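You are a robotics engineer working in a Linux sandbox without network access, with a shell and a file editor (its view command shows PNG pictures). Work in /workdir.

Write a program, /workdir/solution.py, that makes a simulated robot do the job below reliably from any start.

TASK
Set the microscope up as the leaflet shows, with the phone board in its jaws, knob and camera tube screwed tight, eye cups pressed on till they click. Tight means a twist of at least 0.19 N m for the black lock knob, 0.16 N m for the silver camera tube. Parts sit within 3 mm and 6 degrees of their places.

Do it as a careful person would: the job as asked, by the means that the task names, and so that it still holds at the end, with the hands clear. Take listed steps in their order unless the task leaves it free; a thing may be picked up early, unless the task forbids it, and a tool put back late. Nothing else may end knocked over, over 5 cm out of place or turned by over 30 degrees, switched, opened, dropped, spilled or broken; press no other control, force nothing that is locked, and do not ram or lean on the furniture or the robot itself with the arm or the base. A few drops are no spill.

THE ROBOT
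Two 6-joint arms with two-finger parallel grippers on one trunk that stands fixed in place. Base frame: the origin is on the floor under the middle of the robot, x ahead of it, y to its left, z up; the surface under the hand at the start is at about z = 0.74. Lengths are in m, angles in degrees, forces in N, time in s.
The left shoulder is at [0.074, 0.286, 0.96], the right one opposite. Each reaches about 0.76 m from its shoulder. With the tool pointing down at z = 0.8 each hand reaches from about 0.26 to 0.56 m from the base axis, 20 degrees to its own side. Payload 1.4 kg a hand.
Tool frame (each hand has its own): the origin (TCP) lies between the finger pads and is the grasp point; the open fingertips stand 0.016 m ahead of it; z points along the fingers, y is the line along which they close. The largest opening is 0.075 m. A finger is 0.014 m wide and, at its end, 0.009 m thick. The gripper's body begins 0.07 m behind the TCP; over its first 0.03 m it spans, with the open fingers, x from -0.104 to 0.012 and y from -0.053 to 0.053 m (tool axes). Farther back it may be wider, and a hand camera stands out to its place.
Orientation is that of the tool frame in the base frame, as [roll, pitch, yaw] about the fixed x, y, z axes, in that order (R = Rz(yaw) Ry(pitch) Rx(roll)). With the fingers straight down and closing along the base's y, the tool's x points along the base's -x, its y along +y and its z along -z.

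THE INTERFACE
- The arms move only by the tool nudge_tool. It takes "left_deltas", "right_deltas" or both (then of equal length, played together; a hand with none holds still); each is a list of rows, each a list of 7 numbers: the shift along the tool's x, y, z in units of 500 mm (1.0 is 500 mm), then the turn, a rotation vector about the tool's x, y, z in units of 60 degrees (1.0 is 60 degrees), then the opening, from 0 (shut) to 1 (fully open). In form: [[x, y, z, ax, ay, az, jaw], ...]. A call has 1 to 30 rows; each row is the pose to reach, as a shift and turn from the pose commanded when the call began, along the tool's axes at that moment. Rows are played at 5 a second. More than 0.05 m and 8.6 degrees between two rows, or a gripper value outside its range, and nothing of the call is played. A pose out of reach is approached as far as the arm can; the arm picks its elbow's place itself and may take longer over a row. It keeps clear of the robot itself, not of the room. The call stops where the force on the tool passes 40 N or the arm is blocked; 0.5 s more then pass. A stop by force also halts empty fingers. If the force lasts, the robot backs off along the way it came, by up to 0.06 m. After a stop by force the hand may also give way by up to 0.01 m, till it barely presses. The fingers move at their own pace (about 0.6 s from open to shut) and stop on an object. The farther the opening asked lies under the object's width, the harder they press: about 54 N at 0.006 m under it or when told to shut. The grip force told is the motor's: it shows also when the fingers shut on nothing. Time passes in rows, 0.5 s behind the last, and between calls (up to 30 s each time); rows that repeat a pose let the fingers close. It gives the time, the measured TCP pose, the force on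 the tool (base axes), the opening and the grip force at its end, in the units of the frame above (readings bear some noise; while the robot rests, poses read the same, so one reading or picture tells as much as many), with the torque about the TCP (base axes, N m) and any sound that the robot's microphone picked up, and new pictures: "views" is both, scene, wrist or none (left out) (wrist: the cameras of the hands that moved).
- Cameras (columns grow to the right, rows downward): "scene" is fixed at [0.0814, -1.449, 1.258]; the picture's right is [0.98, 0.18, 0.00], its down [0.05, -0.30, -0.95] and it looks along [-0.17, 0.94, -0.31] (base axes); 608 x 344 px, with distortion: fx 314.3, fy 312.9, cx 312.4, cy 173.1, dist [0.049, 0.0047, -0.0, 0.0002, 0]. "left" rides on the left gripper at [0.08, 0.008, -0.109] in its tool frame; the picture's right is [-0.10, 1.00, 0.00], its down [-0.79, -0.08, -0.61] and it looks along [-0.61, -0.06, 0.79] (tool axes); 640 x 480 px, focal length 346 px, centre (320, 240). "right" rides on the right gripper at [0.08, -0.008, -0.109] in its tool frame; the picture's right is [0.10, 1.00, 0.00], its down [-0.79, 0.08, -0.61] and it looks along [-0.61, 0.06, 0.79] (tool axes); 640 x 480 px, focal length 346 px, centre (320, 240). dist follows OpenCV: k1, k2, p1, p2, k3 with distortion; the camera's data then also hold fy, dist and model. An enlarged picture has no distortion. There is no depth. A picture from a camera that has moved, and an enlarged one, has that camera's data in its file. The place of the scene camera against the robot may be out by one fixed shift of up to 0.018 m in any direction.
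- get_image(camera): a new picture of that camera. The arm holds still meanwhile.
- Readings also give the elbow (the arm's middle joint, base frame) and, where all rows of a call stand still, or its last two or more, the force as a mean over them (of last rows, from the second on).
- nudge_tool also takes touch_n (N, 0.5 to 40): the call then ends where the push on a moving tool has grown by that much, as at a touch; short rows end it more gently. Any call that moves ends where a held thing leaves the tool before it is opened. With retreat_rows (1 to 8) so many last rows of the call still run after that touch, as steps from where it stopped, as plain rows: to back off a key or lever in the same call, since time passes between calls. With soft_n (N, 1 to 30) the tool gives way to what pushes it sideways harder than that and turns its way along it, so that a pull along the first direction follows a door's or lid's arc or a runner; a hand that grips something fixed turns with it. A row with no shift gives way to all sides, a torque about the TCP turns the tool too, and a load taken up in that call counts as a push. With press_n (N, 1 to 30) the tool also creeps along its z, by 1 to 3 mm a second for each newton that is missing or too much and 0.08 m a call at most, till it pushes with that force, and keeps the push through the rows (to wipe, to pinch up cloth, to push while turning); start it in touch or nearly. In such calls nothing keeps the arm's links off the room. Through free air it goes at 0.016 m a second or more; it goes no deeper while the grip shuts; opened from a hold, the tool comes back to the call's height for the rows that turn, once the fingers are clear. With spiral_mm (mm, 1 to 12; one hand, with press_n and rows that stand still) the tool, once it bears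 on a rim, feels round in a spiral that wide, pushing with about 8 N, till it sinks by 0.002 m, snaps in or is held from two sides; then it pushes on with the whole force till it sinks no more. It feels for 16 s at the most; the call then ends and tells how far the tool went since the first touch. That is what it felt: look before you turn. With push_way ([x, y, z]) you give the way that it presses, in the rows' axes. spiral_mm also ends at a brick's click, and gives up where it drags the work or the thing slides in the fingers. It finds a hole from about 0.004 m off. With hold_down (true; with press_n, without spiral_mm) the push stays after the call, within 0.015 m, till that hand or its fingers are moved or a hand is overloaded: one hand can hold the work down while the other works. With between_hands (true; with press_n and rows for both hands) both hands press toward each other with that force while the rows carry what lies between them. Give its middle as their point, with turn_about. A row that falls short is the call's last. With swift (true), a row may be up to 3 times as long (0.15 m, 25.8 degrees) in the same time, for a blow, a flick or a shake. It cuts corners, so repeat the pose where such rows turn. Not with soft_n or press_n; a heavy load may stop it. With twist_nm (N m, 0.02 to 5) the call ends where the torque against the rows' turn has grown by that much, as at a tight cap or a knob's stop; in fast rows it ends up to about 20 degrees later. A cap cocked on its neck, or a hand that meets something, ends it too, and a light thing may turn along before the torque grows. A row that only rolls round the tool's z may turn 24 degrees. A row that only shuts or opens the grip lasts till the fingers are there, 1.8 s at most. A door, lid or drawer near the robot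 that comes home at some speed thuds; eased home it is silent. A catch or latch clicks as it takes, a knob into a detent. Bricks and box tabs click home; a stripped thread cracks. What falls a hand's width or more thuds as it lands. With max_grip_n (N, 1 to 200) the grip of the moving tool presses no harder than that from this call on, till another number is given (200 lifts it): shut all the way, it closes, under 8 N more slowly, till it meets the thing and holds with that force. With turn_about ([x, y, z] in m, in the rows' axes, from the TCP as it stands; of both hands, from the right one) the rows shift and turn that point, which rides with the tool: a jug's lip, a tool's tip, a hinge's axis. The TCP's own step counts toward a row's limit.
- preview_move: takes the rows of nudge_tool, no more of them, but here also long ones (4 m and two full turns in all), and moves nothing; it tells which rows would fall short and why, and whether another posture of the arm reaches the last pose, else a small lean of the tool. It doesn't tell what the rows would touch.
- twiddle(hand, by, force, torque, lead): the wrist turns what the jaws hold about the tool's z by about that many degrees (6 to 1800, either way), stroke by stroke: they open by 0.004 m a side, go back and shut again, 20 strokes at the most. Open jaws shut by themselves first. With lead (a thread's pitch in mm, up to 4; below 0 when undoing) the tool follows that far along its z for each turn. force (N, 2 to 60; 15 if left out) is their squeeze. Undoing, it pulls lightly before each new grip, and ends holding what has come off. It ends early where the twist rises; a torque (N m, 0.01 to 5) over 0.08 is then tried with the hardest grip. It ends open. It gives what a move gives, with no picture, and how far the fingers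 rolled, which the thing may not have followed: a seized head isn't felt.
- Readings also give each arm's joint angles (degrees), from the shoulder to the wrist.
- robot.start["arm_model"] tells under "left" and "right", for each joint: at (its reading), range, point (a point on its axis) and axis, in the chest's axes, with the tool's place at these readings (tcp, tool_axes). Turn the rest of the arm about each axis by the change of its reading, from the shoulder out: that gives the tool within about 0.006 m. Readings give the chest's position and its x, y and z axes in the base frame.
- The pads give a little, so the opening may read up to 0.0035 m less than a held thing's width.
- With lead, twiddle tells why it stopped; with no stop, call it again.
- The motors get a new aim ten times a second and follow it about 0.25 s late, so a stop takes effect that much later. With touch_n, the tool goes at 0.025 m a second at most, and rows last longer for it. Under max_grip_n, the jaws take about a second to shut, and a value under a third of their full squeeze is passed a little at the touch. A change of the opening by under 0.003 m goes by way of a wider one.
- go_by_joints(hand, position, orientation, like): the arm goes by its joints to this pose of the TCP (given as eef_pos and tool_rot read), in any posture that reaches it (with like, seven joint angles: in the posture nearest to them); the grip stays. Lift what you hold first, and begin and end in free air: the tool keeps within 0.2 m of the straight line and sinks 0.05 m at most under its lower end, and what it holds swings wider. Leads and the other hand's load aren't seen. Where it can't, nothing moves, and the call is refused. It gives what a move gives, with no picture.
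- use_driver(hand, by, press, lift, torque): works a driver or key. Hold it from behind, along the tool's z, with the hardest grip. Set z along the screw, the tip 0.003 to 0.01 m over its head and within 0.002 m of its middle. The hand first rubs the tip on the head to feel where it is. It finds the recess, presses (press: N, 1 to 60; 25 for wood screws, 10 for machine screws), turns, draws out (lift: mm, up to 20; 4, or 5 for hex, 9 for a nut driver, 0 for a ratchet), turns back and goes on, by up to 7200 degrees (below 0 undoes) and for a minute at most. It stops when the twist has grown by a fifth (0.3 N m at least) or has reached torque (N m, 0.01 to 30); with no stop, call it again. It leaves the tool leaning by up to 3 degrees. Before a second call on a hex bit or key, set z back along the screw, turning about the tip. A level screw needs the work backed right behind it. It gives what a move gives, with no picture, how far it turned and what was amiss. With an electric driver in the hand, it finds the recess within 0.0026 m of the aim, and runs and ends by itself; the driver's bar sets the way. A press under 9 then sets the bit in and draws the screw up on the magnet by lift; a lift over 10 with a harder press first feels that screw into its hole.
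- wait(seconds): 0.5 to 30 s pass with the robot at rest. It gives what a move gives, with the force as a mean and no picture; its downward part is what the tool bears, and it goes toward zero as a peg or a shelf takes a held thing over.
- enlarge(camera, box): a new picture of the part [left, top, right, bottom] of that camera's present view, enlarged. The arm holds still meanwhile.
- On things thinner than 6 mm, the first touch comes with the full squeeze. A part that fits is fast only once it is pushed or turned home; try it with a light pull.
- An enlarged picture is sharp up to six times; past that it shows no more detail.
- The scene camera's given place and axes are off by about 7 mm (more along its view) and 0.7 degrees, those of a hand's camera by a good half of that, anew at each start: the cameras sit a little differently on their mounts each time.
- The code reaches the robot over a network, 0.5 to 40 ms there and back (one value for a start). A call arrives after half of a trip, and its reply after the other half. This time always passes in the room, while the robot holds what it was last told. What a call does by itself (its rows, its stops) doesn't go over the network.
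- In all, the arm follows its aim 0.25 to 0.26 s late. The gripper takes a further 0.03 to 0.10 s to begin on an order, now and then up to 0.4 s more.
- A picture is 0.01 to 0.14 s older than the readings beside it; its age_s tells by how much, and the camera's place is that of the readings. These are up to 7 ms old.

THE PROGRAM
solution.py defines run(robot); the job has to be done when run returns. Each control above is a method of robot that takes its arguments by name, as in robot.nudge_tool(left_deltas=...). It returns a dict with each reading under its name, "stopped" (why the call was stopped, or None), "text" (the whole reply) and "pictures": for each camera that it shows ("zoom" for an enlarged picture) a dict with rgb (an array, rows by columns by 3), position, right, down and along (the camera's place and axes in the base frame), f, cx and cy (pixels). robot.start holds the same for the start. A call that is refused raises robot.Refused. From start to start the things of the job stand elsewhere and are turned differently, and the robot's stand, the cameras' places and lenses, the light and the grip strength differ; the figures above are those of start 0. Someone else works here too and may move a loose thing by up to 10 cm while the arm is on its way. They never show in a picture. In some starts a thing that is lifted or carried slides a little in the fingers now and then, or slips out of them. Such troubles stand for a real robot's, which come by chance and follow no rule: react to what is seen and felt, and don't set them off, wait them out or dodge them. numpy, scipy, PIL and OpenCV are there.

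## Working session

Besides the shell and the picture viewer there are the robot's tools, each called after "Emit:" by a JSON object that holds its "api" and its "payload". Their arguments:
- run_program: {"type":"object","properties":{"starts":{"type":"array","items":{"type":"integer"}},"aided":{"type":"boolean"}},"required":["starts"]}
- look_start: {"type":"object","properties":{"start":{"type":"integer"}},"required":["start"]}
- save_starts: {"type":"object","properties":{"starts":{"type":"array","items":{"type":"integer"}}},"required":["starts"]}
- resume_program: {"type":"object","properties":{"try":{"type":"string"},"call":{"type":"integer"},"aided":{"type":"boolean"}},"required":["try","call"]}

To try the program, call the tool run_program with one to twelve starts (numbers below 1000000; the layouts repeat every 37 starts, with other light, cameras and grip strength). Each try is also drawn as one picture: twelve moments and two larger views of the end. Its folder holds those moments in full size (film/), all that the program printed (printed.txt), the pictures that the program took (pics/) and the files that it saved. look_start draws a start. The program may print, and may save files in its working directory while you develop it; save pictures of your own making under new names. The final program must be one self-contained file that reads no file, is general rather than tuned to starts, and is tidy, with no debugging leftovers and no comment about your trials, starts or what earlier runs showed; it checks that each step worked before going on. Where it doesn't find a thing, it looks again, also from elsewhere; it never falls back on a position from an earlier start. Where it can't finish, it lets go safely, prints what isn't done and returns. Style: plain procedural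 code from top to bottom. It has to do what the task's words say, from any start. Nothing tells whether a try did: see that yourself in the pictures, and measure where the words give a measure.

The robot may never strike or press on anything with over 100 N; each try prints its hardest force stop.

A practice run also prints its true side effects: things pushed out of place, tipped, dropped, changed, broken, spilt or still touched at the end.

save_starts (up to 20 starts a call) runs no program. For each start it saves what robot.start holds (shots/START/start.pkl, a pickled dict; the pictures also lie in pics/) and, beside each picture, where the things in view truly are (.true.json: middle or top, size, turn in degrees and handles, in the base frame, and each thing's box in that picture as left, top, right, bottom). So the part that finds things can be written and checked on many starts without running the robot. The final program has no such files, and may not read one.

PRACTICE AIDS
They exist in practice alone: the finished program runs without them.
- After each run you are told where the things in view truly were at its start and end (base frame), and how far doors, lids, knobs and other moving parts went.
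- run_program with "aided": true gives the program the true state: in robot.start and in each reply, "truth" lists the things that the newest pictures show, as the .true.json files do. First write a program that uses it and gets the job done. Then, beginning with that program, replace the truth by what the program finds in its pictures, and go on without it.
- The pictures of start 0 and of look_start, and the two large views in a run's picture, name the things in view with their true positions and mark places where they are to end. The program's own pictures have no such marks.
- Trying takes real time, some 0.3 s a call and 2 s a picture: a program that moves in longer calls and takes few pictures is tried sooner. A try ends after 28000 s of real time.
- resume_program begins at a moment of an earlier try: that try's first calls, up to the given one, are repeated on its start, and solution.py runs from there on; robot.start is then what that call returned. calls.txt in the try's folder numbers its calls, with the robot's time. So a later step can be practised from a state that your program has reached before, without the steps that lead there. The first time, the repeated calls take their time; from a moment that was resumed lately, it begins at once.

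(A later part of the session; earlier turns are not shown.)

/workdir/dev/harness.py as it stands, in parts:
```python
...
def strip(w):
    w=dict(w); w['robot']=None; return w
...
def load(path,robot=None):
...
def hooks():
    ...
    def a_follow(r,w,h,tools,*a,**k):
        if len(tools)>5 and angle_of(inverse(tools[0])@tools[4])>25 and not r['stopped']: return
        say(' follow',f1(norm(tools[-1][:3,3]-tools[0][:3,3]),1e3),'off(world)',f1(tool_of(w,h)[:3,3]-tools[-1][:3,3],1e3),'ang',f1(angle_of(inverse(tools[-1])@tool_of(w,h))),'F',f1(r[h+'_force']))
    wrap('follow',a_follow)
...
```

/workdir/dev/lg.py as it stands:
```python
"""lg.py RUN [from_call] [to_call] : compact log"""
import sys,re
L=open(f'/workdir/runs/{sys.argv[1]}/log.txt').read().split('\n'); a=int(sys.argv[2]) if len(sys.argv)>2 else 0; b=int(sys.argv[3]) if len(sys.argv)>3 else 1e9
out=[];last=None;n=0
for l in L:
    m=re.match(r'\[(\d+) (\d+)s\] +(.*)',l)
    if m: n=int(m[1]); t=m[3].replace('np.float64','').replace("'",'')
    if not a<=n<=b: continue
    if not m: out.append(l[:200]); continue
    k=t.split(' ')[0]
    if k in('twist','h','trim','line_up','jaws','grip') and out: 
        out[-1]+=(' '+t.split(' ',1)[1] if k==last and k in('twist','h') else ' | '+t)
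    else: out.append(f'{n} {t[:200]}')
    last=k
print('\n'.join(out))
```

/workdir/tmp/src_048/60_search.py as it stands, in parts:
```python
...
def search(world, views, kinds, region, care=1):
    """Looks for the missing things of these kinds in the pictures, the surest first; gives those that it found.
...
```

View /workdir/tmp/a.png

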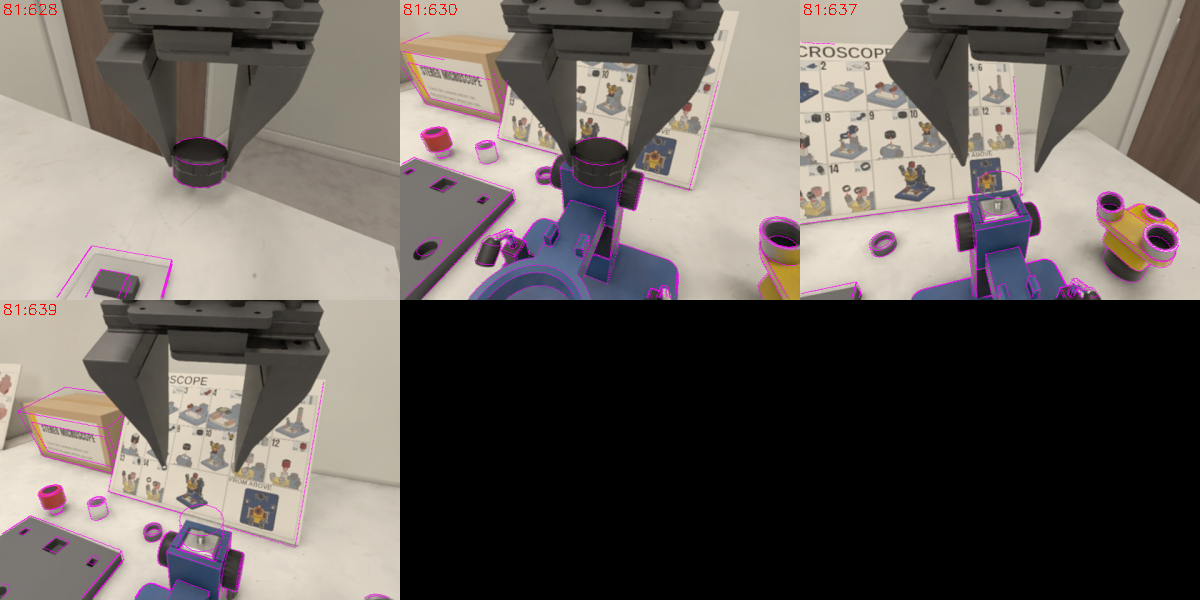

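```bash
cd /workdir; sed -n 596,624p runs/048_start75/calls.txt | cut -c1-420; cat dev/rec.py; cat dev/sh.py
```

```text
596 1562.6 s nudge_tool
597 1566.4 s nudge_tool
598 1567.3 s nudge_tool
599 1570.5 s nudge_tool
600 1572.1 s nudge_tool
601 1573.4 s nudge_tool
602 1576.2 s nudge_tool
603 1578.5 s nudge_tool
604 1579.5 s nudge_tool
605 1580.4 s nudge_tool
606 1584.2 s nudge_tool
607 1585.1 s nudge_tool
608 1588.1 s nudge_tool
609 1589.6 s nudge_tool
610 1593.7 s nudge_tool
611 1594.7 s nudge_tool
612 1595.7 s nudge_tool
613 1596.6 s nudge_tool
614 1597.5 s nudge_tool
615 1598.5 s nudge_tool
616 1599.5 s nudge_tool
617 1600.4 s nudge_tool
618 1601.8 s nudge_tool
619 1603.8 s nudge_tool
620 1606.1 s nudge_tool
621 1607.2 s go_by_joints
622 1608.2 s nudge_tool
623 1609.2 s nudge_tool
624 1613.1 s nudge_tool
"""rec.py RUN from to : aims and readings"""
import sys; sys.path.insert(0,'/workdir/dev')
from harness import *
for r in pickle.load(open(f'runs/{sys.argv[1]}/rec.pkl','rb')):
    if int(sys.argv[2])<=r[0]<=int(sys.argv[3]): print(r[0],r[1][0],len(r[2]),'aim',f1(r[2][-1]),'| read',f1(r[3]),'| F',f1(r[5]),'T',f2(r[6]),f1(r[7],1e3))
"""sh.py [-w|-m|-z] S:n S:n .. (run prefix from env R): views with belief after study"""
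import sys; sys.path.insert(0,'/workdir/dev')
from show import *
a=sys.argv[1:]; box=(0,0,640,480)
if a[0][0]=='-': box={'-m':(140,70,500,340),'-z':(200,130,440,310),'-w':box}[a[0]]; a=a[1:]
ims=[]
for x in a:
    s,n=x.split(':'); raw=n.endswith('r'); n=n.rstrip('r'); run=s if 'start' in s else f"{os.environ['R']}_start{s}"
    v,w=load_view(run,n); study(w,v,[t for t in w['things'] if t['on'] and not t['fitted']])
    ims.append((x,overlay(v,w,1 if box[2]==640 else 2,box,not raw)))
tile(ims,min(len(ims),3),400)
```

```bash
cd /workdir; cat src/80_move.py
```

```text
# ----------------------------------------------------------------------------------------------
# Moving: rows are worked out in joint space, with the joints' friction and sag made up for
# ----------------------------------------------------------------------------------------------

SOFTNESS = np.array([0.75, 0.75, 0.75, 5.2, 5.4, 5.7])  # degrees that each joint yields to a N m
SAG = np.array([0, 0.14, 0.14, 0, 0, 0])  # degrees that the empty arm hangs below its aim


class Trouble(Exception):
    """A step did not go as it should."""


def hear(world, reply):
    world["clicked"] |= any(sound in str(reply.get("heard")) for sound in ("snap", "click"))
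    world["clock"] = reply["clock"]
    for hand in HANDS:
        note_joints(world, hand, joints_for(hand, tool_read(reply, hand)))
        world[hand].update(width=reply[hand + "_width"], torque=np.array(reply[hand + "_wrist_torque"]))
    return reply


def sag_of(world, hand, q):
    """By how many degrees the arm's weight and the load in the hand pull the joints down."""
    return SAG + SOFTNESS * (weight_torques(hand, q, world[hand]["load"]) - weight_torques(hand, q)) + world[hand]["droop"]


def lag_of(world, hand, q):
    """By how many degrees the joints trail their aims; their friction grows with the weight that they bear."""
    torques = np.abs(weight_torques(hand, q, world[hand]["load"]))
    return world[hand]["lag"] + np.array([0, 0.09, 0.1, 0, 0, 0]) * torques


def play(world, hand, aims, **options):
    """Sends the arm through these joint aims, one to a row; gives the last reply."""
    arm = world[hand]
    aims = np.vstack([arm["aim"], np.clip(np.vstack([*aims]), JOINT_LOW - [40, 0, 20, 0, 12, 0], JOINT_HIGH + [40, 0, 0, 0, 12, 0])])
    steps = inverse(forward(hand, aims[:-1])) @ forward(hand, aims[1:])
    pieces = np.int32(np.maximum(norm(steps[:, :3, 3]) / 0.046, angle_of(steps) / 8.2)) + 1
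    aims = np.vstack([np.linspace(a, b, n + 1)[1:] for a, b, n in zip(aims, aims[1:], pieces)])
    while len(aims):
        steps = inverse(forward(hand, arm["aim"])) @ forward(hand, aims[:30])
        count = max(1, int(np.cumprod(angle_of(steps) < 150).sum()))
        rows = np.c_[steps[:, :3, 3] / 0.5, Rotation.from_matrix(steps[:, :3, :3]).as_rotvec(degrees=True) / 60,
                     np.full(len(steps), arm["jaw"])]
        reply = hear(world, world["robot"].nudge_tool(**{hand + "_deltas": rows[:count].tolist()}, **options))
        if reply["stopped"] or "out of reach" in reply["text"]:
            for each in HANDS:
                world[each].update(aim=world[each]["read"] - sag_of(world, each, world[each]["read"]), adrift=True)
            if thing := held_by(world, hand):
                still_held(world, thing)
            break
        arm["aim"], aims = aims[count - 1], aims[count:]
    return reply


def jump(world, hand, q):
    """An absolute move to a posture near by. It sets the arm's aim anew, which is not known after a stop."""
    arm = world[hand]
    aim = q - sag_of(world, hand, q)
    tool = forward(hand, aim)
    try:
        hear(world, world["robot"].go_by_joints(
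            hand=hand, position=tool[:3, 3].tolist(), like=np.insert(aim, 2, 0).tolist(),
            orientation=Rotation.from_matrix(tool[:3, :3]).as_euler("xyz", degrees=True).tolist()))
        arm.update(aim=aim, adrift=False)
    except world["robot"].Refused:
        pass


def set_jaws(world, hand, width, **options):
    """Shuts the fingers, or opens them to a width; as they open, the arm stops pushing."""
    arm = world[hand]
    arm["jaw"] = float(np.clip(width / OPENING, 0, 1))
    return play(world, hand, [arm["read"] - sag_of(world, hand, arm["read"]) if width else arm["aim"]] * 4, **options)


def travel(world, hand, goal):
    """Goes through free air to a posture, once the other arm is out of the way; it does not push on if its load meets something."""
    arm, other = world[hand], HANDS[hand == "left"]
    if goal is not PARK and np.abs(world[other]["read"] - PARK).max() > 5:
        travel(world, other, PARK)
        world[other]["adrift"] = True
    for attempt in range(3):
        rows = find_route(world, hand, goal)
        if rows is None:
            break
        if arm["adrift"] and len(rows):
            skipped = min(3 * attempt, len(rows) - 1)
            jump(world, hand, rows[skipped] if skipped else arm["read"])
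            rows = rows[skipped:]
        rows = np.vstack([arm["read"], rows])
        if len(rows) > 3:
            rows = np.vstack([rows[0], 0.65 * rows[0] + 0.35 * rows[1], rows[1:-1], 0.35 * rows[-2] + 0.65 * rows[-1], rows[-1]])
        ahead = np.diff(rows, axis=0)
        aims = rows[1:] + lag_of(world, hand, goal) * np.clip(ahead / 0.1, -1, 1) * 0.7 - [sag_of(world, hand, q) for q in rows[1:]]
        if len(aims):
            play(world, hand, aims)
        missed = np.abs(arm["read"] - goal).max()
        if not arm["adrift"] and missed > 5 and 0 < arm["load"][0] < 0.5:
            withdraw(world, hand, 0.05 * UP)
            break
        if not arm["adrift"]:
            learn_droop(arm, goal, 1)
            if missed < 3:
                return
        arm["adrift"] = True
    arm["failures"].append(goal)
    raise Trouble("the arm found no free way")


def run_up(lag, aim, way):
    """Rows that back the joints off and bring them to their aim at a steady pace, which friction upsets least."""
    pace = np.array([0.2, 0.5, 0.5, 0.5, 0.5, 0.5])
    return [aim - way * back for back in [2 * lag + 3.2 * pace] * 2 + [2 * pace, pace, 0]]


def learn_lag(arm, goal, way):
    """After a move through free air: joints that fell short of their goal trail more than was thought."""
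    if arm["load"][0] < 0.15:
        arm["lag"] = np.clip(arm["lag"] + 0.1 * np.clip(way * (goal - arm["read"]), -0.5, 0.5), LAG - 0.2, LAG + 0.3)
    learn_droop(arm, goal, np.abs(way))


def learn_droop(arm, goal, moved):
    """With a heavy load, what these joints missed their goal by is mostly its doing."""
    mass = arm["load"][0]
    arm["droop"] = np.clip(arm["droop"] + min(mass, 0.5) * moved * (arm["read"] - goal), -4 * mass, 4 * mass)


def leaning_readings(world, hand, tools):
    """The joint readings for tool poses; where the wrist cannot bend far enough, the tool leans about its tip."""
    for _ in range(12):
        q = reading_for(world, hand, tools)
        excess = np.maximum(q[:, 3] - JOINT_HIGH[3] + 1, 0)
        if excess.max() < 0.3:
            break
        axis = link_frames(hand, q[-1])[3][:3, 1]
        tools = pose(turn(axis, -0.3 * np.minimum(excess, 10))[:, :3, :3] @ tools[:, :3, :3], tools[:, :3, 3])
    return q


def follow(world, hand, tools, from_afar=False, torques=0, **options):
    """Takes the tool truly through these poses, a row to each after the first; the joints may bear torques meanwhile."""
    arm, q = world[hand], leaning_readings(world, hand, tools)
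    ways = np.sign(np.diff(q, axis=0)) * (np.ptp(q, axis=0) > 0.12)
    sag, lag = sag_of(world, hand, q[-1]) - SOFTNESS * torques, lag_of(world, hand, q[-1])
    lead = [q[0] + ways[0] * lag - sag]
    if from_afar:
        ways = np.where(ways == 0, 1, ways)
        lead = run_up(lag, q[0] + ways[0] * lag - sag, ways[0])
    lead = [] if "twist_nm" in options else list(rows_between(hand, arm["aim"], lead[0], 0.02, 5)) + lead[1:]
    reply = play(world, hand, lead + list(q[1:] + ways * lag - sag), **options)
    if from_afar and not arm["load"][0] and not arm["adrift"]:
        learn_lag(arm, q[-1], ways[-1])
    return reply


def glide(world, hand, start, end, pace=0.006, from_afar=False, **options):
    """A straight move of the tool at so many metres a row, which slows down at its end."""
    twist = to_twist(inverse(start) @ end)
    step = 1 / max(norm(twist[:3]) / pace, np.degrees(norm(twist[3:])) / 3, 1)
    slow = min(step, 0.55 / (np.ptp(reading_for(world, hand, np.array([start, end])), axis=0).max() + 1e-6))
    parts = np.r_[np.linspace(0, 1 - 2 * slow, int(1 / step) + 2), 1 - slow, 1] if slow < 0.25 else np.linspace(0, 1, int(1 / slow) + 2)
    return follow(world, hand, np.array([start @ from_twist(twist * part) for part in parts]), from_afar, **options)


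def trim(world, hand, tool, jolts):
    """Moves the joints that are off for this pose, with jolts of so many degrees; gives larger jolts for those that stick."""
    arm, before = world[hand], world[hand]["read"]
    off = reading_for(world, hand, tool) - before
    way = np.sign(off) * (np.abs(off) > 0.2)
    aim = before + way * (np.abs(off) + lag_of(world, hand, before)) - sag_of(world, hand, before)
    play(world, hand, [aim - 0.6 * off] + [aim + way * jolts] * 2 * bool(np.any(jolts)) + [aim])
    return (jolts + 0.35) * (way != 0) * (np.abs(arm["read"] - before) < 0.3 * np.abs(off))


def torques_for(hand, q, point, force):
    """The joints' torques with which the hand puts a force (N) on a point."""
    return np.r_[force, np.cross(point, force)] @ joint_motions(hand, q)[0]


def press(world, hand, touching, point, force):
    """From this posture, in which the tool or its load touches something, presses on a point with a force (N)."""
    torques = torques_for(hand, touching, point, force)
    aim = touching + SOFTNESS * torques + np.clip(torques / 0.3, -1, 1) * lag_of(world, hand, touching)
    play(world, hand, np.linspace(world[hand]["aim"], aim - sag_of(world, hand, touching), 4)[1:])


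def withdraw(world, hand, way, pace=0.008):
    """A straight move from where the tool stands by this shift in the base frame."""
    tool = tool_of(world, hand)
    return glide(world, hand, tool, pose(None, way) @ tool, pace)


def line_up(world, hand, tool, corners, way, play_left):
    """Sets the other joints so that the shoulder alone will bring these points of the tool to their places.

    Gives the shoulder's reading for that and by how much the points will then miss across the way."""
    arm = world[hand]
    goal = reading_for(world, hand, tool)
    points = apply(tool, corners)
    motions = np.radians(joint_motions(hand, goal)[0])
    slopes = motions[:3] + np.cross(motions[3:].T, points[:, None]).transpose(0, 2, 1)
    centre = slopes.mean(0)
    sides = np.where(np.linalg.solve(motions, np.r_[-way, 0, 0, 0]) < 0, -1.0, 1.0)
    for attempt in range(6):
        off = arm["read"] - goal
        off[1] = 0
        off[1] = -(way @ centre @ off) / (way @ centre[:, 1])
        misses = slopes @ off
        miss = norm(misses - np.outer(misses @ way, way)).max()
        allowed = play_left * (1 + attempt / 6)
        if (miss < allowed and np.abs(off[3:]).max() < 0.8) or attempt == 5:
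            return goal[1] + off[1], miss
        swing = norm(np.moveaxis(slopes - centre, 2, 0)).max(1) * np.abs(off)
        redo = np.r_[[False] * 3, ((swing > 0.5 * allowed) | (np.abs(off) > 0.6))[3:]]
        wrist = off[3:] * ~redo[3:]
        wanted = goal + np.r_[-np.linalg.solve(centre[:, :3], centre[:, 3:] @ wrist), wrist]
        redo[[0, 2]] = np.abs(arm["read"] - wanted)[[0, 2]] * norm(centre.T)[[0, 2]] > 0.35 * allowed
        redo[0] |= not redo.any()
        lag = lag_of(world, hand, goal)
        aim = np.where(redo, wanted + sides * lag, arm["read"]) - sag_of(world, hand, goal)
        play(world, hand, run_up(lag, aim, sides * redo))
        learn_lag(arm, wanted, sides * redo)


def take_view(world, hand):
    arm = world[hand]
    reply = play(world, hand, [arm["aim"]] * 2, views="wrist")
    return dict(make_view(reply["pictures"][hand], camera_of(world, hand)), hand=hand, width=arm["width"], q=arm["read"])


def view_from(world, hand, postures):
    """A list with a picture from the first of these postures that the arm gets to; it is empty if there is none."""
    if len(postures):
        postures = postures[room_at(world, hand, postures, world[hand]["width"], carried=carried_points(world, hand)) > 0.03]
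    for q in postures[:2]:
        try:
            travel(world, hand, q)
            return [take_view(world, hand)]
        except Trouble:
            continue
    return []


def view_of(world, hand, target, *wish):
    return view_from(world, hand, viewpoints(world, hand, target, *wish))
```

```bash
cd /workdir; cat > dev/hk.py <<'E'
import sys,glob,subprocess,re
for run in sorted(glob.glob('runs/04[678]_start*')):
    name=run.split('/')[1]
    out=subprocess.run(['python','dev/lg.py',name],capture_output=True,text=True).stdout.splitlines()
    for i,l in enumerate(out):
        m=re.search(r'MOVE (knob|tube) \((\w+), \([\d.]+\), goal, tilt, (\d+)',l)
        if m:
            seg=[]
            for x in out[i+1:i+14]:
                if 'STROKE' in x or 'MOVE' in x: 
                    if 'STROKE' in x: seg.append(x.split(' ',1)[1])
                    break
                h=re.search(r'\| h ([^|]*)',x)
                if h: seg.append('h '+h.group(1).split()[0]+' off'+re.search(r'off\(world\)( \S+ \S+ \S+)',x).group(1) if 'off(world)' in x else 'h '+h.group(1))
                k=re.search(r'look base.*?(?=\||$)',x)
                if k: seg.append(re.sub(r'/[\d.]+|\[.*?\]','',k.group(0))[5:].replace(' ; ',' ').strip())
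                if 'thud' in x: seg.append('THUD')
                k=re.search(r'look (knob|tube) (\S+) \[(.*?)\|',x)
                if k: seg.append('seen '+k.group(3))
            if m.group(1)==sys.argv[1]: print(name[1:3]+name[9:],m.group(2)[0],m.group(3),' | '.join(seg)[:170])
E
python dev/hk.py knob; grep -n "knob" src/35_kinds.py src/30_parts.py | head; grep -n "def column" -A12 src/30_parts.py
```

```text
4620 r 9 base 0.73 column 0.64 | h 0.8 off -0.5 -0.0 6.7 | seen 0.4 -0.8 -0.5  | STROKE right 24 tilt 0
4621 r 23 base 0.88 column 0.83 | h 2.1 off -0.4 -0.3 8.0 | seen 0.0 -0.2 0.1  | STROKE right 17 tilt 22
4622 r 36 base None column 0.74 | h 0.5 off -0.2 -0.3 6.5 | seen -1.1 0.5 0.4  | STROKE right 19 tilt 30
4623 r 23 base 0.85 column 0.79 | h 0.8 off -0.1 -0.6 6.8 | seen -0.8 -0.2 -0.3  | STROKE right 17 tilt 30
4624 r 1 base 0.85 column 0.70 | h 1.7 off 0.8 0.9 7.7 | seen -0.6 -0.6 -0.4  | STROKE right 24 tilt 0
4625 r 9 base 0.79 column 0.70 | h 0.5 off 0.3 -0.6 6.5 | seen 0.3 -0.9 -0.7  | STROKE right 24 tilt 0
4626 r 36 base None column 0.78 | h 0.7 off 2.0 0.9 6.7 | seen -1.0 0.4 0.4  | STROKE right 24 tilt 0
4627 r 9 base 0.82 column 0.69 | h 0.3 off 0.2 0.3 6.3 | seen -0.5 -0.3 -0.6  | STROKE right 24 tilt 0
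4628 r 0 base 0.83 column 0.77 | h 0.6 off 0.3 -0.4 6.6 | seen -0.5 -0.3 -0.5  | STROKE right 24 tilt 0
4629 r 1 base 0.83 column 0.75 | h -0.3 off -0.3 -1.0 5.7 | seen -0.4 -1.1 0.5  | STROKE right 24 tilt 0
4631 r 1 base 0.79 column 0.56 | h -0.2 off 0.9 0.3 5.8 | seen -0.8 -0.4 -0.3  | STROKE right 24 tilt 0
4732 r 0 base 0.78 column 0.76 | h 0.3 off 0.0 -0.5 6.3 | seen 0.3 -0.5 -0.6  | STROKE right 24 tilt 0
4733 r 1 base 0.79 column 0.73 | h -0.2 off 0.5 0.0 5.8 | seen 0.2 -0.7 0.3  | STROKE right 24 tilt 0
4734 r 30 base 0.85 column 0.76 | h 0.8 off -0.2 -1.0 6.8 | seen -0.8 0.4 0.2  | STROKE right 19 tilt 15
4735 r 0 base 0.78 column 0.71 knob 0.52 [0.1 0.6 -0.3 | h -1.2 off 0.5 0.1 4.8 | seen -0.2 -0.6 -0.8  | STROKE right 24 tilt 0
4736 r 0 base 0.76 column 0.65 | h -0.4 off -0.2 -0.4 5.6 | seen 0.2 0.1 -0.0  | STROKE right 24 tilt 0
4739 r 1 base 0.77 column 0.73 | h -0.2 off -0.5 -0.1 5.8 | seen -0.1 -1.0 0.2  | STROKE right 24 tilt 0
4740 r 23 base 0.89 column 0.82 | h 1.7 off -1.0 -0.3 7.7 | seen -0.8 -0.1 -0.2  | STROKE right 18 tilt 30
4745 r 15 base 0.80 column 0.67 | h -0.5 off 1.2 -0.3 5.4 | seen 0.1 -0.9 0.2  | STROKE right 23 tilt 15
4749 r 35 base None column 0.84 | h 1.2 off -0.3 0.5 7.2 | seen 0.1 0.1 1.2  | STROKE left 16 tilt 38
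4750 r 8 base 0.70 column 0.78 | h 0.0 off 0.8 -1.1 6.0 | seen 0.4 0.4 0.1  | STROKE right 24 tilt 0
4751 r 7 base 0.74 column 0.66 | h -0.3 off 0.3 -1.1 5.7 | seen 0.2 -0.5 -0.1  | STROKE right 24 tilt 0
4752 r 1 base 0.69 column 0.77 | h 0.1 off 0.6 0.5 6.1 | seen -0.0 -0.4 -0.2  | STROKE right 24 tilt 0
4873 r 0 base 0.74 column 0.67 | h 1.2 off 0.3 1.0 7.2 | seen 0.4 0.2 -0.3  | STROKE right 24 tilt 0
4874 r 16 base 0.80 column 0.79 | h 0.5 off -0.9 0.2 6.5 | seen 0.5 -0.2 -0.4  | STROKE right 20 tilt 15
4875 r 36 base None column 0.80 | h 0.9 off 0.0 -0.1 6.8 | seen -1.0 0.4 0.1  | STROKE right 18 tilt 37
4877 r 23 base 0.88 column 0.79 | h 1.0 off -0.9 -1.0 7.0 | seen 0.2 -0.7 -0.8  | STROKE right 18 tilt 30
4878 r 1 base 0.62 column 0.60 | h 0.5 off -0.5 0.1 6.5 | seen -0.4 1.2 -0.1  | STROKE right 24 tilt 0
4879 r 15 base 0.84 column 0.67 | h 0.3 off 0.4 -0.1 6.3 | seen 0.1 0.1 0.3  | STROKE right 24 tilt 0
4880 r 0 base 0.59 column 0.72 | h -0.7 off -0.2 0.3 5.3 | seen 0.3 -0.5 -0.8  | STROKE right 24 tilt 0
4881 r 22 base 0.80 column None | h 1.6 off 0.8 0.8 7.6 | THUD | seen -0.2 -0.1 -0.0  | seen 0.3 1.1 1.1  | seen 4.7 -6.6 -6.9  | seen 9.4 -10.9 -16.7  | seen 8.2 -8.3 -14.6  | see
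4883 r 0 base 0.79 column 0.76 | h 1.1 off 0.2 -0.8 7.1 | seen -0.2 0.1 0.4  | STROKE right 24 tilt 0
4884 r 22 base 0.76 column 0.62 | h 0.4 off -0.2 -0.5 6.4 | seen -0.1 -0.0 0.1  | STROKE right 24 tilt 0
4886 r 35 base None column 0.81 | h 1.0 off 0.1 0.8 6.9 | seen 0.1 0.3 1.2  | STROKE left 16 tilt 38
4888 r 7 base 0.71 column 0.63 knob 0.53 [0.7 -0.3 -1.2 | h 0.1 off -0.3 -0.0 6.2 | seen 0.0 -0.4 0.1  | STROKE right 24 tilt 0
src/35_kinds.py:50:    "arm": (arm_pieces, 1, 0.25), "knob": (knob_pieces, ROUND, 0.03), "body": (body_pieces, 1, 0.64),
src/30_parts.py:69:def knob_pieces():
50:def column_pieces():
51-    return [prism([(0, 0, 0), (12.7, 9.7, 0), (15, 12, 2.3), (15, 12, 143.8), (12.7, 9.7, 146), (0, 0, 146)], "silver"),
52-            drum(4, 146, 154, "steel", sides=16)]
53-
54-
55-def sleeve_pieces():
56-    return [collar(23, 20, 7.5, 0, 48, 2.4, 2.2, "black")]
57-
58-
59-def arm_pieces():
60-    ring = [(27.5, 0), (35, 0), (35, 19.7), (30.5, 19.7), (27.5, 16.7), (27.5, 0)]
61-    pieces = [collar(23.1, 20.1, 7.7, 0, 50, 2.5, 2.3, "blue"), lathe(ring, "blue", mm(0, -105), 36),
62-              block(15, 27, 0, 18.6, "blue", mm(0, -47))]
```

```bash
cd /workdir; python dev/rec.py 048_start75 596 622 | cut -c1-200; python dev/rec.py 048_start81 628 636 | cut -c1-200; grep -n "JOINT_LOW\b" src/*.py | head -3
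```

```text
596 r 2 aim 12.9 20.8 89.3 30.8 86.4 -1.9 | read 13.1 19.9 88.6 31.8 86.8 -1.4 | F -1.3 0.6 1.7 T -0.02 0.08 -0.09 52.9
597 r 14 aim 13.2 28.4 86.2 25.2 87.1 -1.0 | read 12.8 27.3 87.3 26.7 86.3 -1.6 | F -6.2 -2.7 -1.6 T 0.02 0.09 0.00 52.9
598 r 2 aim 12.8 25.5 87.2 25.2 86.3 -1.6 | read 12.8 27.2 87.1 26.0 86.3 -1.6 | F 4.3 0.7 0.7 T -0.02 0.09 0.00 52.9
599 r 13 aim 5.6 52.4 40.9 77.0 51.7 -79.5 | read 5.8 54.4 40.7 77.8 50.9 -79.3 | F 8.8 -0.8 0.3 T 0.06 0.02 0.01 52.9
600 r 4 aim 5.6 52.4 40.9 77.0 51.7 -79.5 | read 5.8 53.7 41.5 76.9 51.1 -79.3 | F 6.3 0.3 0.4 T 0.08 0.03 -0.01 39.8
601 r 4 aim 5.8 53.5 41.4 76.9 51.1 -79.3 | read 6.0 53.9 42.0 76.8 51.1 -79.3 | F 1.3 0.6 -0.3 T 0.01 0.00 0.01 52.8
602 r 11 aim 13.4 25.8 89.6 23.7 87.2 -1.2 | read 13.0 27.4 88.5 24.9 85.2 -3.9 | F 5.3 0.4 0.4 T -0.02 0.08 0.03 52.8
603 r 9 aim 12.3 18.6 91.6 31.1 84.3 -4.8 | read 12.7 19.9 91.1 29.7 84.9 -4.4 | F 5.8 1.8 0.3 T 0.02 -0.08 -0.05 52.8
604 r 1 aim 13.1 20.5 89.4 31.0 87.1 -1.6 | read 13.0 20.1 91.0 30.1 86.1 -2.7 | F -2.9 -1.1 -2.5 T 0.04 -0.05 0.04 52.8
605 r 2 aim 13.1 20.5 89.4 31.0 87.1 -1.6 | read 13.0 20.1 90.9 30.1 86.6 -2.3 | F -4.2 -1.4 -2.6 T 0.02 -0.02 0.06 52.8
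606 r 14 aim 13.0 27.6 87.7 23.6 86.3 -0.7 | read 12.6 26.3 88.9 25.0 85.6 -1.3 | F -6.5 -1.9 -1.4 T 0.00 0.10 0.07 52.8
607 r 2 aim 12.6 26.1 88.8 23.5 85.6 -1.3 | read 12.5 26.3 88.7 24.5 85.6 -1.3 | F 1.5 -0.2 0.5 T -0.03 0.08 0.00 52.8
608 r 12 aim 5.8 52.5 40.8 77.2 51.6 -79.7 | read 5.8 55.4 38.5 78.7 51.0 -79.7 | F 7.9 0.3 0.9 T 0.05 0.04 -0.02 52.8
609 r 4 aim 5.8 52.5 40.8 77.2 51.6 -79.7 | read 5.8 54.5 39.5 78.1 51.0 -79.8 | F 9.3 0.3 1.9 T 0.03 0.06 -0.01 36.4
610 r 17 aim 20.7 39.3 68.8 48.7 119.5 51.6 | read 19.0 35.5 74.7 40.5 115.3 40.7 | F 4.1 1.9 3.2 T 0.16 0.13 -0.17 36.4
611 r 2 aim 19.2 35.8 73.6 41.7 116.0 42.3 | read 18.9 35.1 75.4 39.3 114.1 38.0 | F 1.8 0.5 2.0 T 0.24 -0.01 -0.01 36.4
612 r 2 aim 19.3 36.3 72.7 42.8 116.8 44.0 | read 18.9 35.0 75.6 39.2 114.2 38.4 | F -1.4 -1.9 0.1 T 0.13 -0.05 0.13 36.4
613 r 2 aim 19.5 36.9 71.8 43.9 117.6 45.6 | read 19.0 35.1 75.5 39.6 114.6 39.6 | F -4.3 -1.7 0.5 T -0.04 0.02 0.09 36.4
614 r 2 aim 19.6 37.4 70.9 45.0 118.3 47.2 | read 19.1 35.2 75.1 40.3 115.2 41.1 | F -6.4 -3.3 0.7 T -0.03 -0.03 0.11 36.4
615 r 2 aim 19.8 37.9 69.9 46.2 119.1 48.9 | read 19.2 35.9 73.9 41.7 115.9 42.8 | F -5.7 -2.8 1.2 T -0.01 -0.07 0.11 36.4
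616 r 2 aim 19.9 38.5 68.9 47.4 119.8 50.5 | read 19.3 36.2 73.4 42.6 116.5 44.5 | F -6.0 -4.2 0.0 T -0.03 -0.01 0.10 36.4
617 r 2 aim 20.0 39.0 67.9 48.7 120.5 52.2 | read 19.4 36.5 72.9 43.4 117.2 46.1 | F -6.4 -3.6 0.8 T -0.03 -0.01 0.11 36.4
618 r 4 aim 19.4 36.3 72.7 43.4 117.2 46.1 | read 19.3 35.9 74.1 41.2 116.8 42.1 | F 4.6 1.6 2.8 T -0.02 -0.01 -0.05 52.4
619 r 7 aim 12.6 25.8 89.6 23.6 86.1 -2.5 | read 12.6 27.8 88.4 25.3 85.2 -3.8 | F 5.0 0.9 0.0 T 0.00 0.09 -0.03 52.6
620 r 9 aim 11.8 19.1 91.4 31.5 84.3 -4.7 | read 11.4 21.6 89.5 31.6 81.8 -8.4 | F 4.8 1.0 0.5 T -0.03 -0.08 -0.03 52.6
622 r 2 aim 13.1 18.9 90.9 29.6 87.0 -1.6 | read 12.9 20.4 90.2 30.7 85.9 -2.9 | F 4.2 0.9 -0.4 T -0.03 0.07 0.08 52.6
628 r 2 aim -35.3 42.2 87.8 31.5 101.4 25.8 | read -35.2 43.9 89.2 30.6 101.4 25.8 | F 0.1 0.0 -2.5 T -0.02 -0.05 0.01 36.3
629 r 23 aim 17.5 40.2 56.3 61.3 90.8 1.5 | read 17.5 42.1 56.2 64.6 91.1 2.1 | F 5.3 2.3 0.3 T -0.02 0.13 -0.04 36.3
630 r 2 aim 17.5 40.2 56.3 61.3 90.8 1.5 | read 17.5 42.1 58.3 64.6 91.1 1.9 | F -3.7 -0.9 -3.7 T 0.04 0.01 -0.05 36.3
631 r 5 aim 17.2 41.9 56.9 60.4 91.1 1.9 | read 17.7 42.1 56.4 61.3 91.2 2.0 | F 3.1 1.5 2.0 T -0.02 0.06 -0.01 36.3
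632 r 4 aim 17.7 44.5 56.2 61.2 91.2 2.0 | read 17.8 43.6 55.8 61.5 91.1 1.9 | F -5.8 -3.2 0.1 T 0.03 -0.02 -0.03 36.3
633 r 5 aim 17.6 41.3 59.0 58.4 90.7 1.5 | read 17.7 42.8 57.2 60.4 91.0 1.8 | F 7.1 2.9 3.4 T -0.07 0.09 -0.07 36.3
634 r 6 aim 20.1 48.7 48.1 70.0 106.1 39.7 | read 19.5 46.8 49.9 68.1 104.7 36.5 | F -7.2 -3.9 -0.4 T 0.06 -0.01 0.05 36.3
635 r 4 aim 19.5 46.7 49.7 68.1 104.7 36.5 | read 19.6 46.9 49.8 68.6 105.2 37.0 | F -0.3 -0.3 -0.6 T -0.04 0.00 -0.02 47.5
636 r 9 aim 21.4 43.5 42.3 78.1 106.4 39.0 | read 21.0 45.1 43.8 77.0 105.6 38.2 | F 0.0 -1.4 -2.0 T 0.02 -0.02 0.06 47.5
src/10_math.py:18:JOINT_LOW = np.array([-100.0, -87.8, 26.0, -87.8, 17.0, -117.8])
src/10_math.py:164:    return np.minimum(q - JOINT_LOW, JOINT_HIGH - q).min(-1)
src/70_plan.py:171:        outs, ins = (np.clip(q + lifts, np.minimum(JOINT_LOW + 4, q), np.maximum(JOINT_HIGH - 4, q)) for q in (start, goal))
```

```bash
cd /workdir; python - <<'E'
import pickle,numpy as np,glob,subprocess,re
R=pickle.load(open('runs/048_start75/rec.pkl','rb'))
# closes: 4-row calls
out=[]
for r in R:
    if 594<=r[0]<=1036 and len(r[2])==4 and r[7]<0.045: out.append(f"{r[0]}:{r[7]*1e3:.1f}(s{r[3][1]:.1f},e{r[3][2]:.1f})")
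print(' '.join(out))
for run in sorted(glob.glob('runs/04[678]_start*')):
    name=run.split('/')[1]
    o=subprocess.run(['python','dev/lg.py',name],capture_output=True,text=True).stdout.splitlines()
    s=name[1:3]+name[9:]
    for k in ('knob','tube'):
        i=[j for j,l in enumerate(o) if 'STATE' in l and 'after '+k in l]
        if i:
            L=[l for l in o[:i[0]] if 'look '+k in l][-1]
            m=re.search(r'look \w+ (\S+) \[(.*?)\|',L)
            st=[l for l in o[:i[0]] if 'STROKE' in l][-1]
            s+=f" {k} {m.group(2) if m else None} n{int(o[i[0]].split()[0])-int(st.split()[0])} {st.split('STROKE')[1].strip()[0]}{st.split()[3]}t{st.split()[5]} |"
    print(s)
E
sed -n 69,78p src/30_parts.py; grep -n '"knob"' -B1 -A2 src/35_kinds.py src/70_plan.py | head -40
```

```text
600:39.8(s53.7,e41.5) 609:36.4(s54.5,e39.5) 626:39.7(s54.6,e39.4) 634:39.8(s53.8,e41.5) 642:36.8(s54.4,e39.7) 659:36.1(s53.6,e41.2) 663:39.8(s53.8,e41.5) 671:39.8(s53.8,e41.2) 679:36.1(s54.4,e39.6) 683:39.4(s54.1,e40.2) 687:39.9(s53.7,e41.3) 695:39.8(s54.6,e39.7) 703:39.7(s54.0,e41.1) 711:39.5(s54.1,e40.5) 728:39.8(s53.9,e41.1) 736:39.8(s53.2,e42.5) 744:39.7(s54.5,e39.8) 752:39.8(s54.0,e40.7) 760:36.2(s53.9,e40.6) 764:39.7(s53.9,e40.8) 772:36.0(s54.0,e40.4) 776:39.6(s53.6,e41.4) 784:39.5(s53.5,e41.8) 801:39.8(s53.4,e41.9) 809:39.8(s53.7,e41.6) 817:39.8(s53.5,e41.8) 825:36.3(s53.3,e41.8) 829:39.7(s53.4,e41.9) 837:39.6(s53.3,e42.2) 845:39.5(s53.9,e41.0) 849:39.8(s53.2,e42.3) 857:39.8(s53.8,e41.3) 865:39.5(s53.1,e42.4) 882:39.4(s53.2,e43.0) 895:36.2(s52.9,e42.6) 912:39.7(s52.7,e43.2) 920:39.8(s53.0,e42.5) 928:39.7(s53.3,e42.1) 936:40.1(s54.4,e40.4) 944:39.4(s53.3,e42.0) 948:39.8(s53.9,e41.4) 956:39.6(s53.8,e41.0) 964:36.8(s53.6,e41.1) 981:39.7(s53.5,e41.6) 989:39.7(s54.2,e40.4) 997:39.6(s53.1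,e42.4) 1005:39.7(s53.2,e42.3) 1013:39.5(s53.2,e42.3) 1030:39.4(s53.5,e42.0)
4620 knob 0.5 -0.2 -0.7  n89 r24t0 | tube 0.5 -0.0 0.5  n53 r24t7 |
4621 knob 0.6 0.1 -0.1  n89 r17t22 | tube 0.3 -0.1 0.7  n52 r24t15 |
4622 knob -0.0 -0.2 0.3  n89 r19t30 | tube 0.4 0.0 0.0  n53 r24t7 |
4623 knob 0.5 0.0 0.7  n96 r17t30 | tube 0.0 -0.0 0.7  n52 r23t14 |
4624 knob 0.2 -0.0 0.0  n85 r24t0 | tube 0.2 -0.4 0.4  n58 r24t1 |
4625 knob -0.3 0.4 -0.4  n87 r24t0 | tube -0.4 0.1 1.2  n48 r24t7 |
4626 knob -0.5 0.1 0.0  n90 r24t0 | tube 0.4 -0.2 0.1  n56 r24t7 |
4627 knob -0.8 -0.1 0.1  n90 r24t0 | tube -0.2 -0.3 0.9  n43 l24t8 |
4628 knob 0.5 -0.4 -0.7  n86 r24t0 | tube 0.2 0.1 0.7  n52 r24t8 |
4629 knob 0.2 0.1 -0.4  n85 r24t0 | tube 0.2 0.2 1.0  n46 r24t7 |
4630
4631 knob -0.0 -0.1 -0.4  n88 r24t0 | tube 0.2 0.2 0.7  n44 r24t7 |
4732 knob 0.1 0.1 -0.3  n85 r24t0 | tube -0.1 0.2 1.4  n53 r24t7 |
4733 knob -0.4 -0.1 -0.2  n85 r24t0 | tube 0.5 0.3 0.6  n45 r20t14 |
4734 knob -0.0 -0.2 -0.3  n74 r19t15 | tube 0.6 0.0 0.5  n51 r24t7 |
4735 knob 0.3 -0.3 -0.5  n88 r24t0 | tube -0.3 -0.1 1.2  n54 r24t1 |
4736 knob -0.2 -0.0 0.3  n85 r24t0 | tube -0.1 0.2 0.6  n46 r20t30 |
4739 knob -0.3 0.3 -0.2  n85 r24t0 | tube -0.2 0.4 1.2  n52 r24t7 |
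4740 knob 0.1 -0.3 0.2  n81 r18t30 | tube 0.1 -0.2 0.4  n53 r24t15 |
4745 knob 0.0 -0.4 0.1  n92 r23t15 | tube -0.2 -0.3 0.7  n44 l24t8 |
4749 knob -0.0 0.3 0.7  n95 l16t38 | tube -0.2 -0.1 0.6  n56 r15t46 |
4750 knob -0.3 0.3 -0.1  n85 r24t0 | tube -0.1 0.1 0.5  n43 r24t7 |
4751 knob 0.0 0.2 -0.6  n88 r24t0 | tube -0.0 0.1 0.5  n43 r24t7 |
4752 knob -0.1 0.2 -0.1  n85 r24t0 | tube 0.0 0.1 0.5  n53 r24t7 |
4873 knob -0.2 0.0 0.4  n85 r24t0 | tube -0.0 0.4 0.8  n47 r20t31 |
4874 knob -0.2 -0.3 -0.7  n76 r20t15 | tube 0.2 -0.1 0.5  n51 r24t7 |
4875 knob 0.2 -0.2 2.2  n146 r18t37 | tube 0.6 0.2 0.3  n52 r24t7 |
4877 knob 0.0 -0.6 -0.3  n84 r18t30 | tube 0.3 -0.0 0.8  n52 r24t14 |
4878 knob -0.5 0.1 -0.5  n89 r24t0 | tube -0.2 0.4 0.9  n47 r24t8 |
4879 knob -0.5 -0.2 -0.4  n86 r24t0 | tube 0.6 0.2 0.5  n52 r24t7 |
4880 knob 0.3 -0.0 -0.6  n85 r24t0 | tube 0.2 0.0 0.1  n45 r24t7 |
4881 tube 0.6 0.1 0.4  n51 r24t15 |
4883 knob 0.0 0.2 -0.3  n86 r24t0 | tube 0.3 0.1 0.3  n51 r24t7 |
4884 knob 0.7 -0.1 -0.3  n86 r24t0 | tube -0.1 -0.2 1.0  n54 r24t7 |
4886 knob 0.0 0.6 0.7  n95 l16t38 | tube -0.1 -0.2 1.1  n56 r15t46 |
4888 knob 0.1 0.3 -0.8  n87 r24t0 | tube 0.1 -0.1 0.2  n44 r24t7 |
def knob_pieces():
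    return [drum(18.3, 0.5, 17.5, "black")]


def body_pieces():
    head = BODY_HEAD
    pieces = [drum(27, 0, 46, "black", bevel=1.5, sides=36),
              prism([(0, 0, 44), (28, 37, 44), (28, 37, 84.4), (23.4, 32.4, 89), (0, 0, 89)], "yellow", mm(0, 3), corner=10.3),
              block(8, 8, 44.8, 53, "yellow", mm(0, 44)), block(46, 15.8, -40.7, -23.5, "yellow", head, corner=15.2),
              drum(12.3, 89, 95.5, "yellow", mm(0, 20)), drum(12.3, 95.5, 97.5, "silver", mm(0, 20)),
src/35_kinds.py-49-    "lamp": (lamp_pieces, 1, 0.04), "column": (column_pieces, 2, 0.24), "sleeve": (sleeve_pieces, 2, 0.09),
src/35_kinds.py:50:    "arm": (arm_pieces, 1, 0.25), "knob": (knob_pieces, ROUND, 0.03), "body": (body_pieces, 1, 0.64),
src/35_kinds.py-51-    "tube": (tube_pieces, ROUND, 0.03), "camera": (camera_pieces, ROUND, 0.06),
src/35_kinds.py-52-    "eyepiece": (eyepiece_pieces, ROUND, 0.04), "cup": (cup_pieces, ROUND, 0.01),
--
src/70_plan.py-32-    "arm": [(mm(z=38), 40.2, 0)] + [(mm(0, y, 11) @ ACROSS, 30, price) for y, price in ((-33, 0.3), (-38, 0.3), (-49, 1.5), (-58, 3))],
src/70_plan.py:33:    "knob": [(mm(z=13), 36.6, 0)],
src/70_plan.py-34-    "body": [(mm(0, y, z) @ ACROSS, 56, 0.025 * y) for y, z in ((0, 72), (10, 72), (22, 72), (29, 76))],
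src/70_plan.py-35-    "tube": [(mm(z=21), 33.8, 0)],
```

```bash
cd /workdir; python dev/lg.py 048_start75 880 1036 | grep -v "follow 45\|follow 37\|FAR" | cut -c1-150 | tail -50; R=048 python dev/sh.py -z 81:630 81:630r 75:1035 75:1035r 81:637 75:594
```

```text
883 STOPPED stopped in row 3 (right hand): the torque grew by the amount asked; the commanded pose is 
883 follow 9.7 off(world) 4.1 -5.4 -7.0 ang 123.2 F -6.2 -1.0 -0.2 | twist 0.36 0.33 0.89
889 look knob 0.71/1.3 [0.4 0.2 3.4 | 0.8 0.7 0.2]
889 PRINT Trying again: the knob is tight but not home.
889 STROKE right 18 tilt 37
892 look knob 0.74/0.9 [-0.4 -0.2 0.0 | -0.0 -0.0 -0.5]
896 STOPPED stopped in row 17 (right hand): the torque grew by the amount asked; the commanded pose is
896 follow 9.7 off(world) 5.0 -4.2 -1.4 ang 9.1 F 4.6 2.3 3.2 | twist -0.12 -0.00 0.12 0.10 0.11 0.10 0.06 0.07
909 look knob 0.67/0.6 [0.3 -0.4 0.0 | 0.5 0.5 -0.5]
917 look knob 0.67/0.6 [0.2 -0.3 0.1 | 0.6 0.5 -0.8]
925 look knob 0.66/0.5 [0.1 -0.4 0.1 | 0.7 0.5 -0.4]
933 look knob 0.67/0.6 [0.3 -0.2 0.1 | 0.5 0.7 -0.7]
941 look knob 0.68/0.6 [0.0 -0.3 0.3 | 0.7 0.6 -0.4]
953 look knob 0.71/0.7 [-0.1 -0.3 -0.3 | 0.5 1.2 -0.3]
961 look knob 0.71/0.7 [-0.1 -0.4 -0.3 | 0.6 1.0 -0.1]
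965 STOPPED stopped in row 18 (right hand): the torque grew by the amount asked; the commanded pose is
965 follow 9.7 off(world) 4.2 -3.4 -1.3 ang 6.6 F 5.0 2.3 3.1 | twist -0.15 -0.04 0.11 0.14 0.10 0.09 0.11 0.08
978 look knob 0.72/0.6 [0.2 -0.5 -0.8 | 0.2 0.3 0.0]
986 look knob 0.71/0.6 [0.0 -0.6 -0.8 | 0.3 0.5 0.4]
994 look knob 0.73/0.7 [-0.1 -0.6 -0.7 | 0.3 0.5 0.2]
1002 look knob 0.73/0.7 [-0.1 -0.6 -0.9 | 0.4 0.5 -0.3]
1010 look knob 0.73/0.8 [-0.1 -0.5 -0.7 | 0.5 1.0 -0.3]
1014 STOPPED stopped in row 4 (right hand): the torque grew by the amount asked; the commanded pose is 
1014 follow 9.7 off(world) 3.4 -4.7 -2.9 ang 118.2 F -5.5 -1.6 -0.4 | twist 0.26 0.07 0.10 0.14 0.12 0.12 0.11 0.12
1027 look knob 0.71/0.8 [-0.1 -0.6 -0.9 | 0.2 1.0 -0.0]
1031 STOPPED stopped in row 4 (right hand): the torque grew by the amount asked; the commanded pose is 
1031 follow 9.7 off(world) 2.5 -2.2 -4.4 ang 116.7 F -4.9 -0.2 0.7 | twist 0.60
1035 look knob 0.67/1.1 [0.2 -0.2 2.2 | 0.4 1.7 0.1]
1035 STATE s8 after knob
1035 MOVE body (right, (0.63), 490.6 -379.9 rest 0, tilt, 7, -7.5 47.6 74.7 49.2 85.4 -24.4)
```

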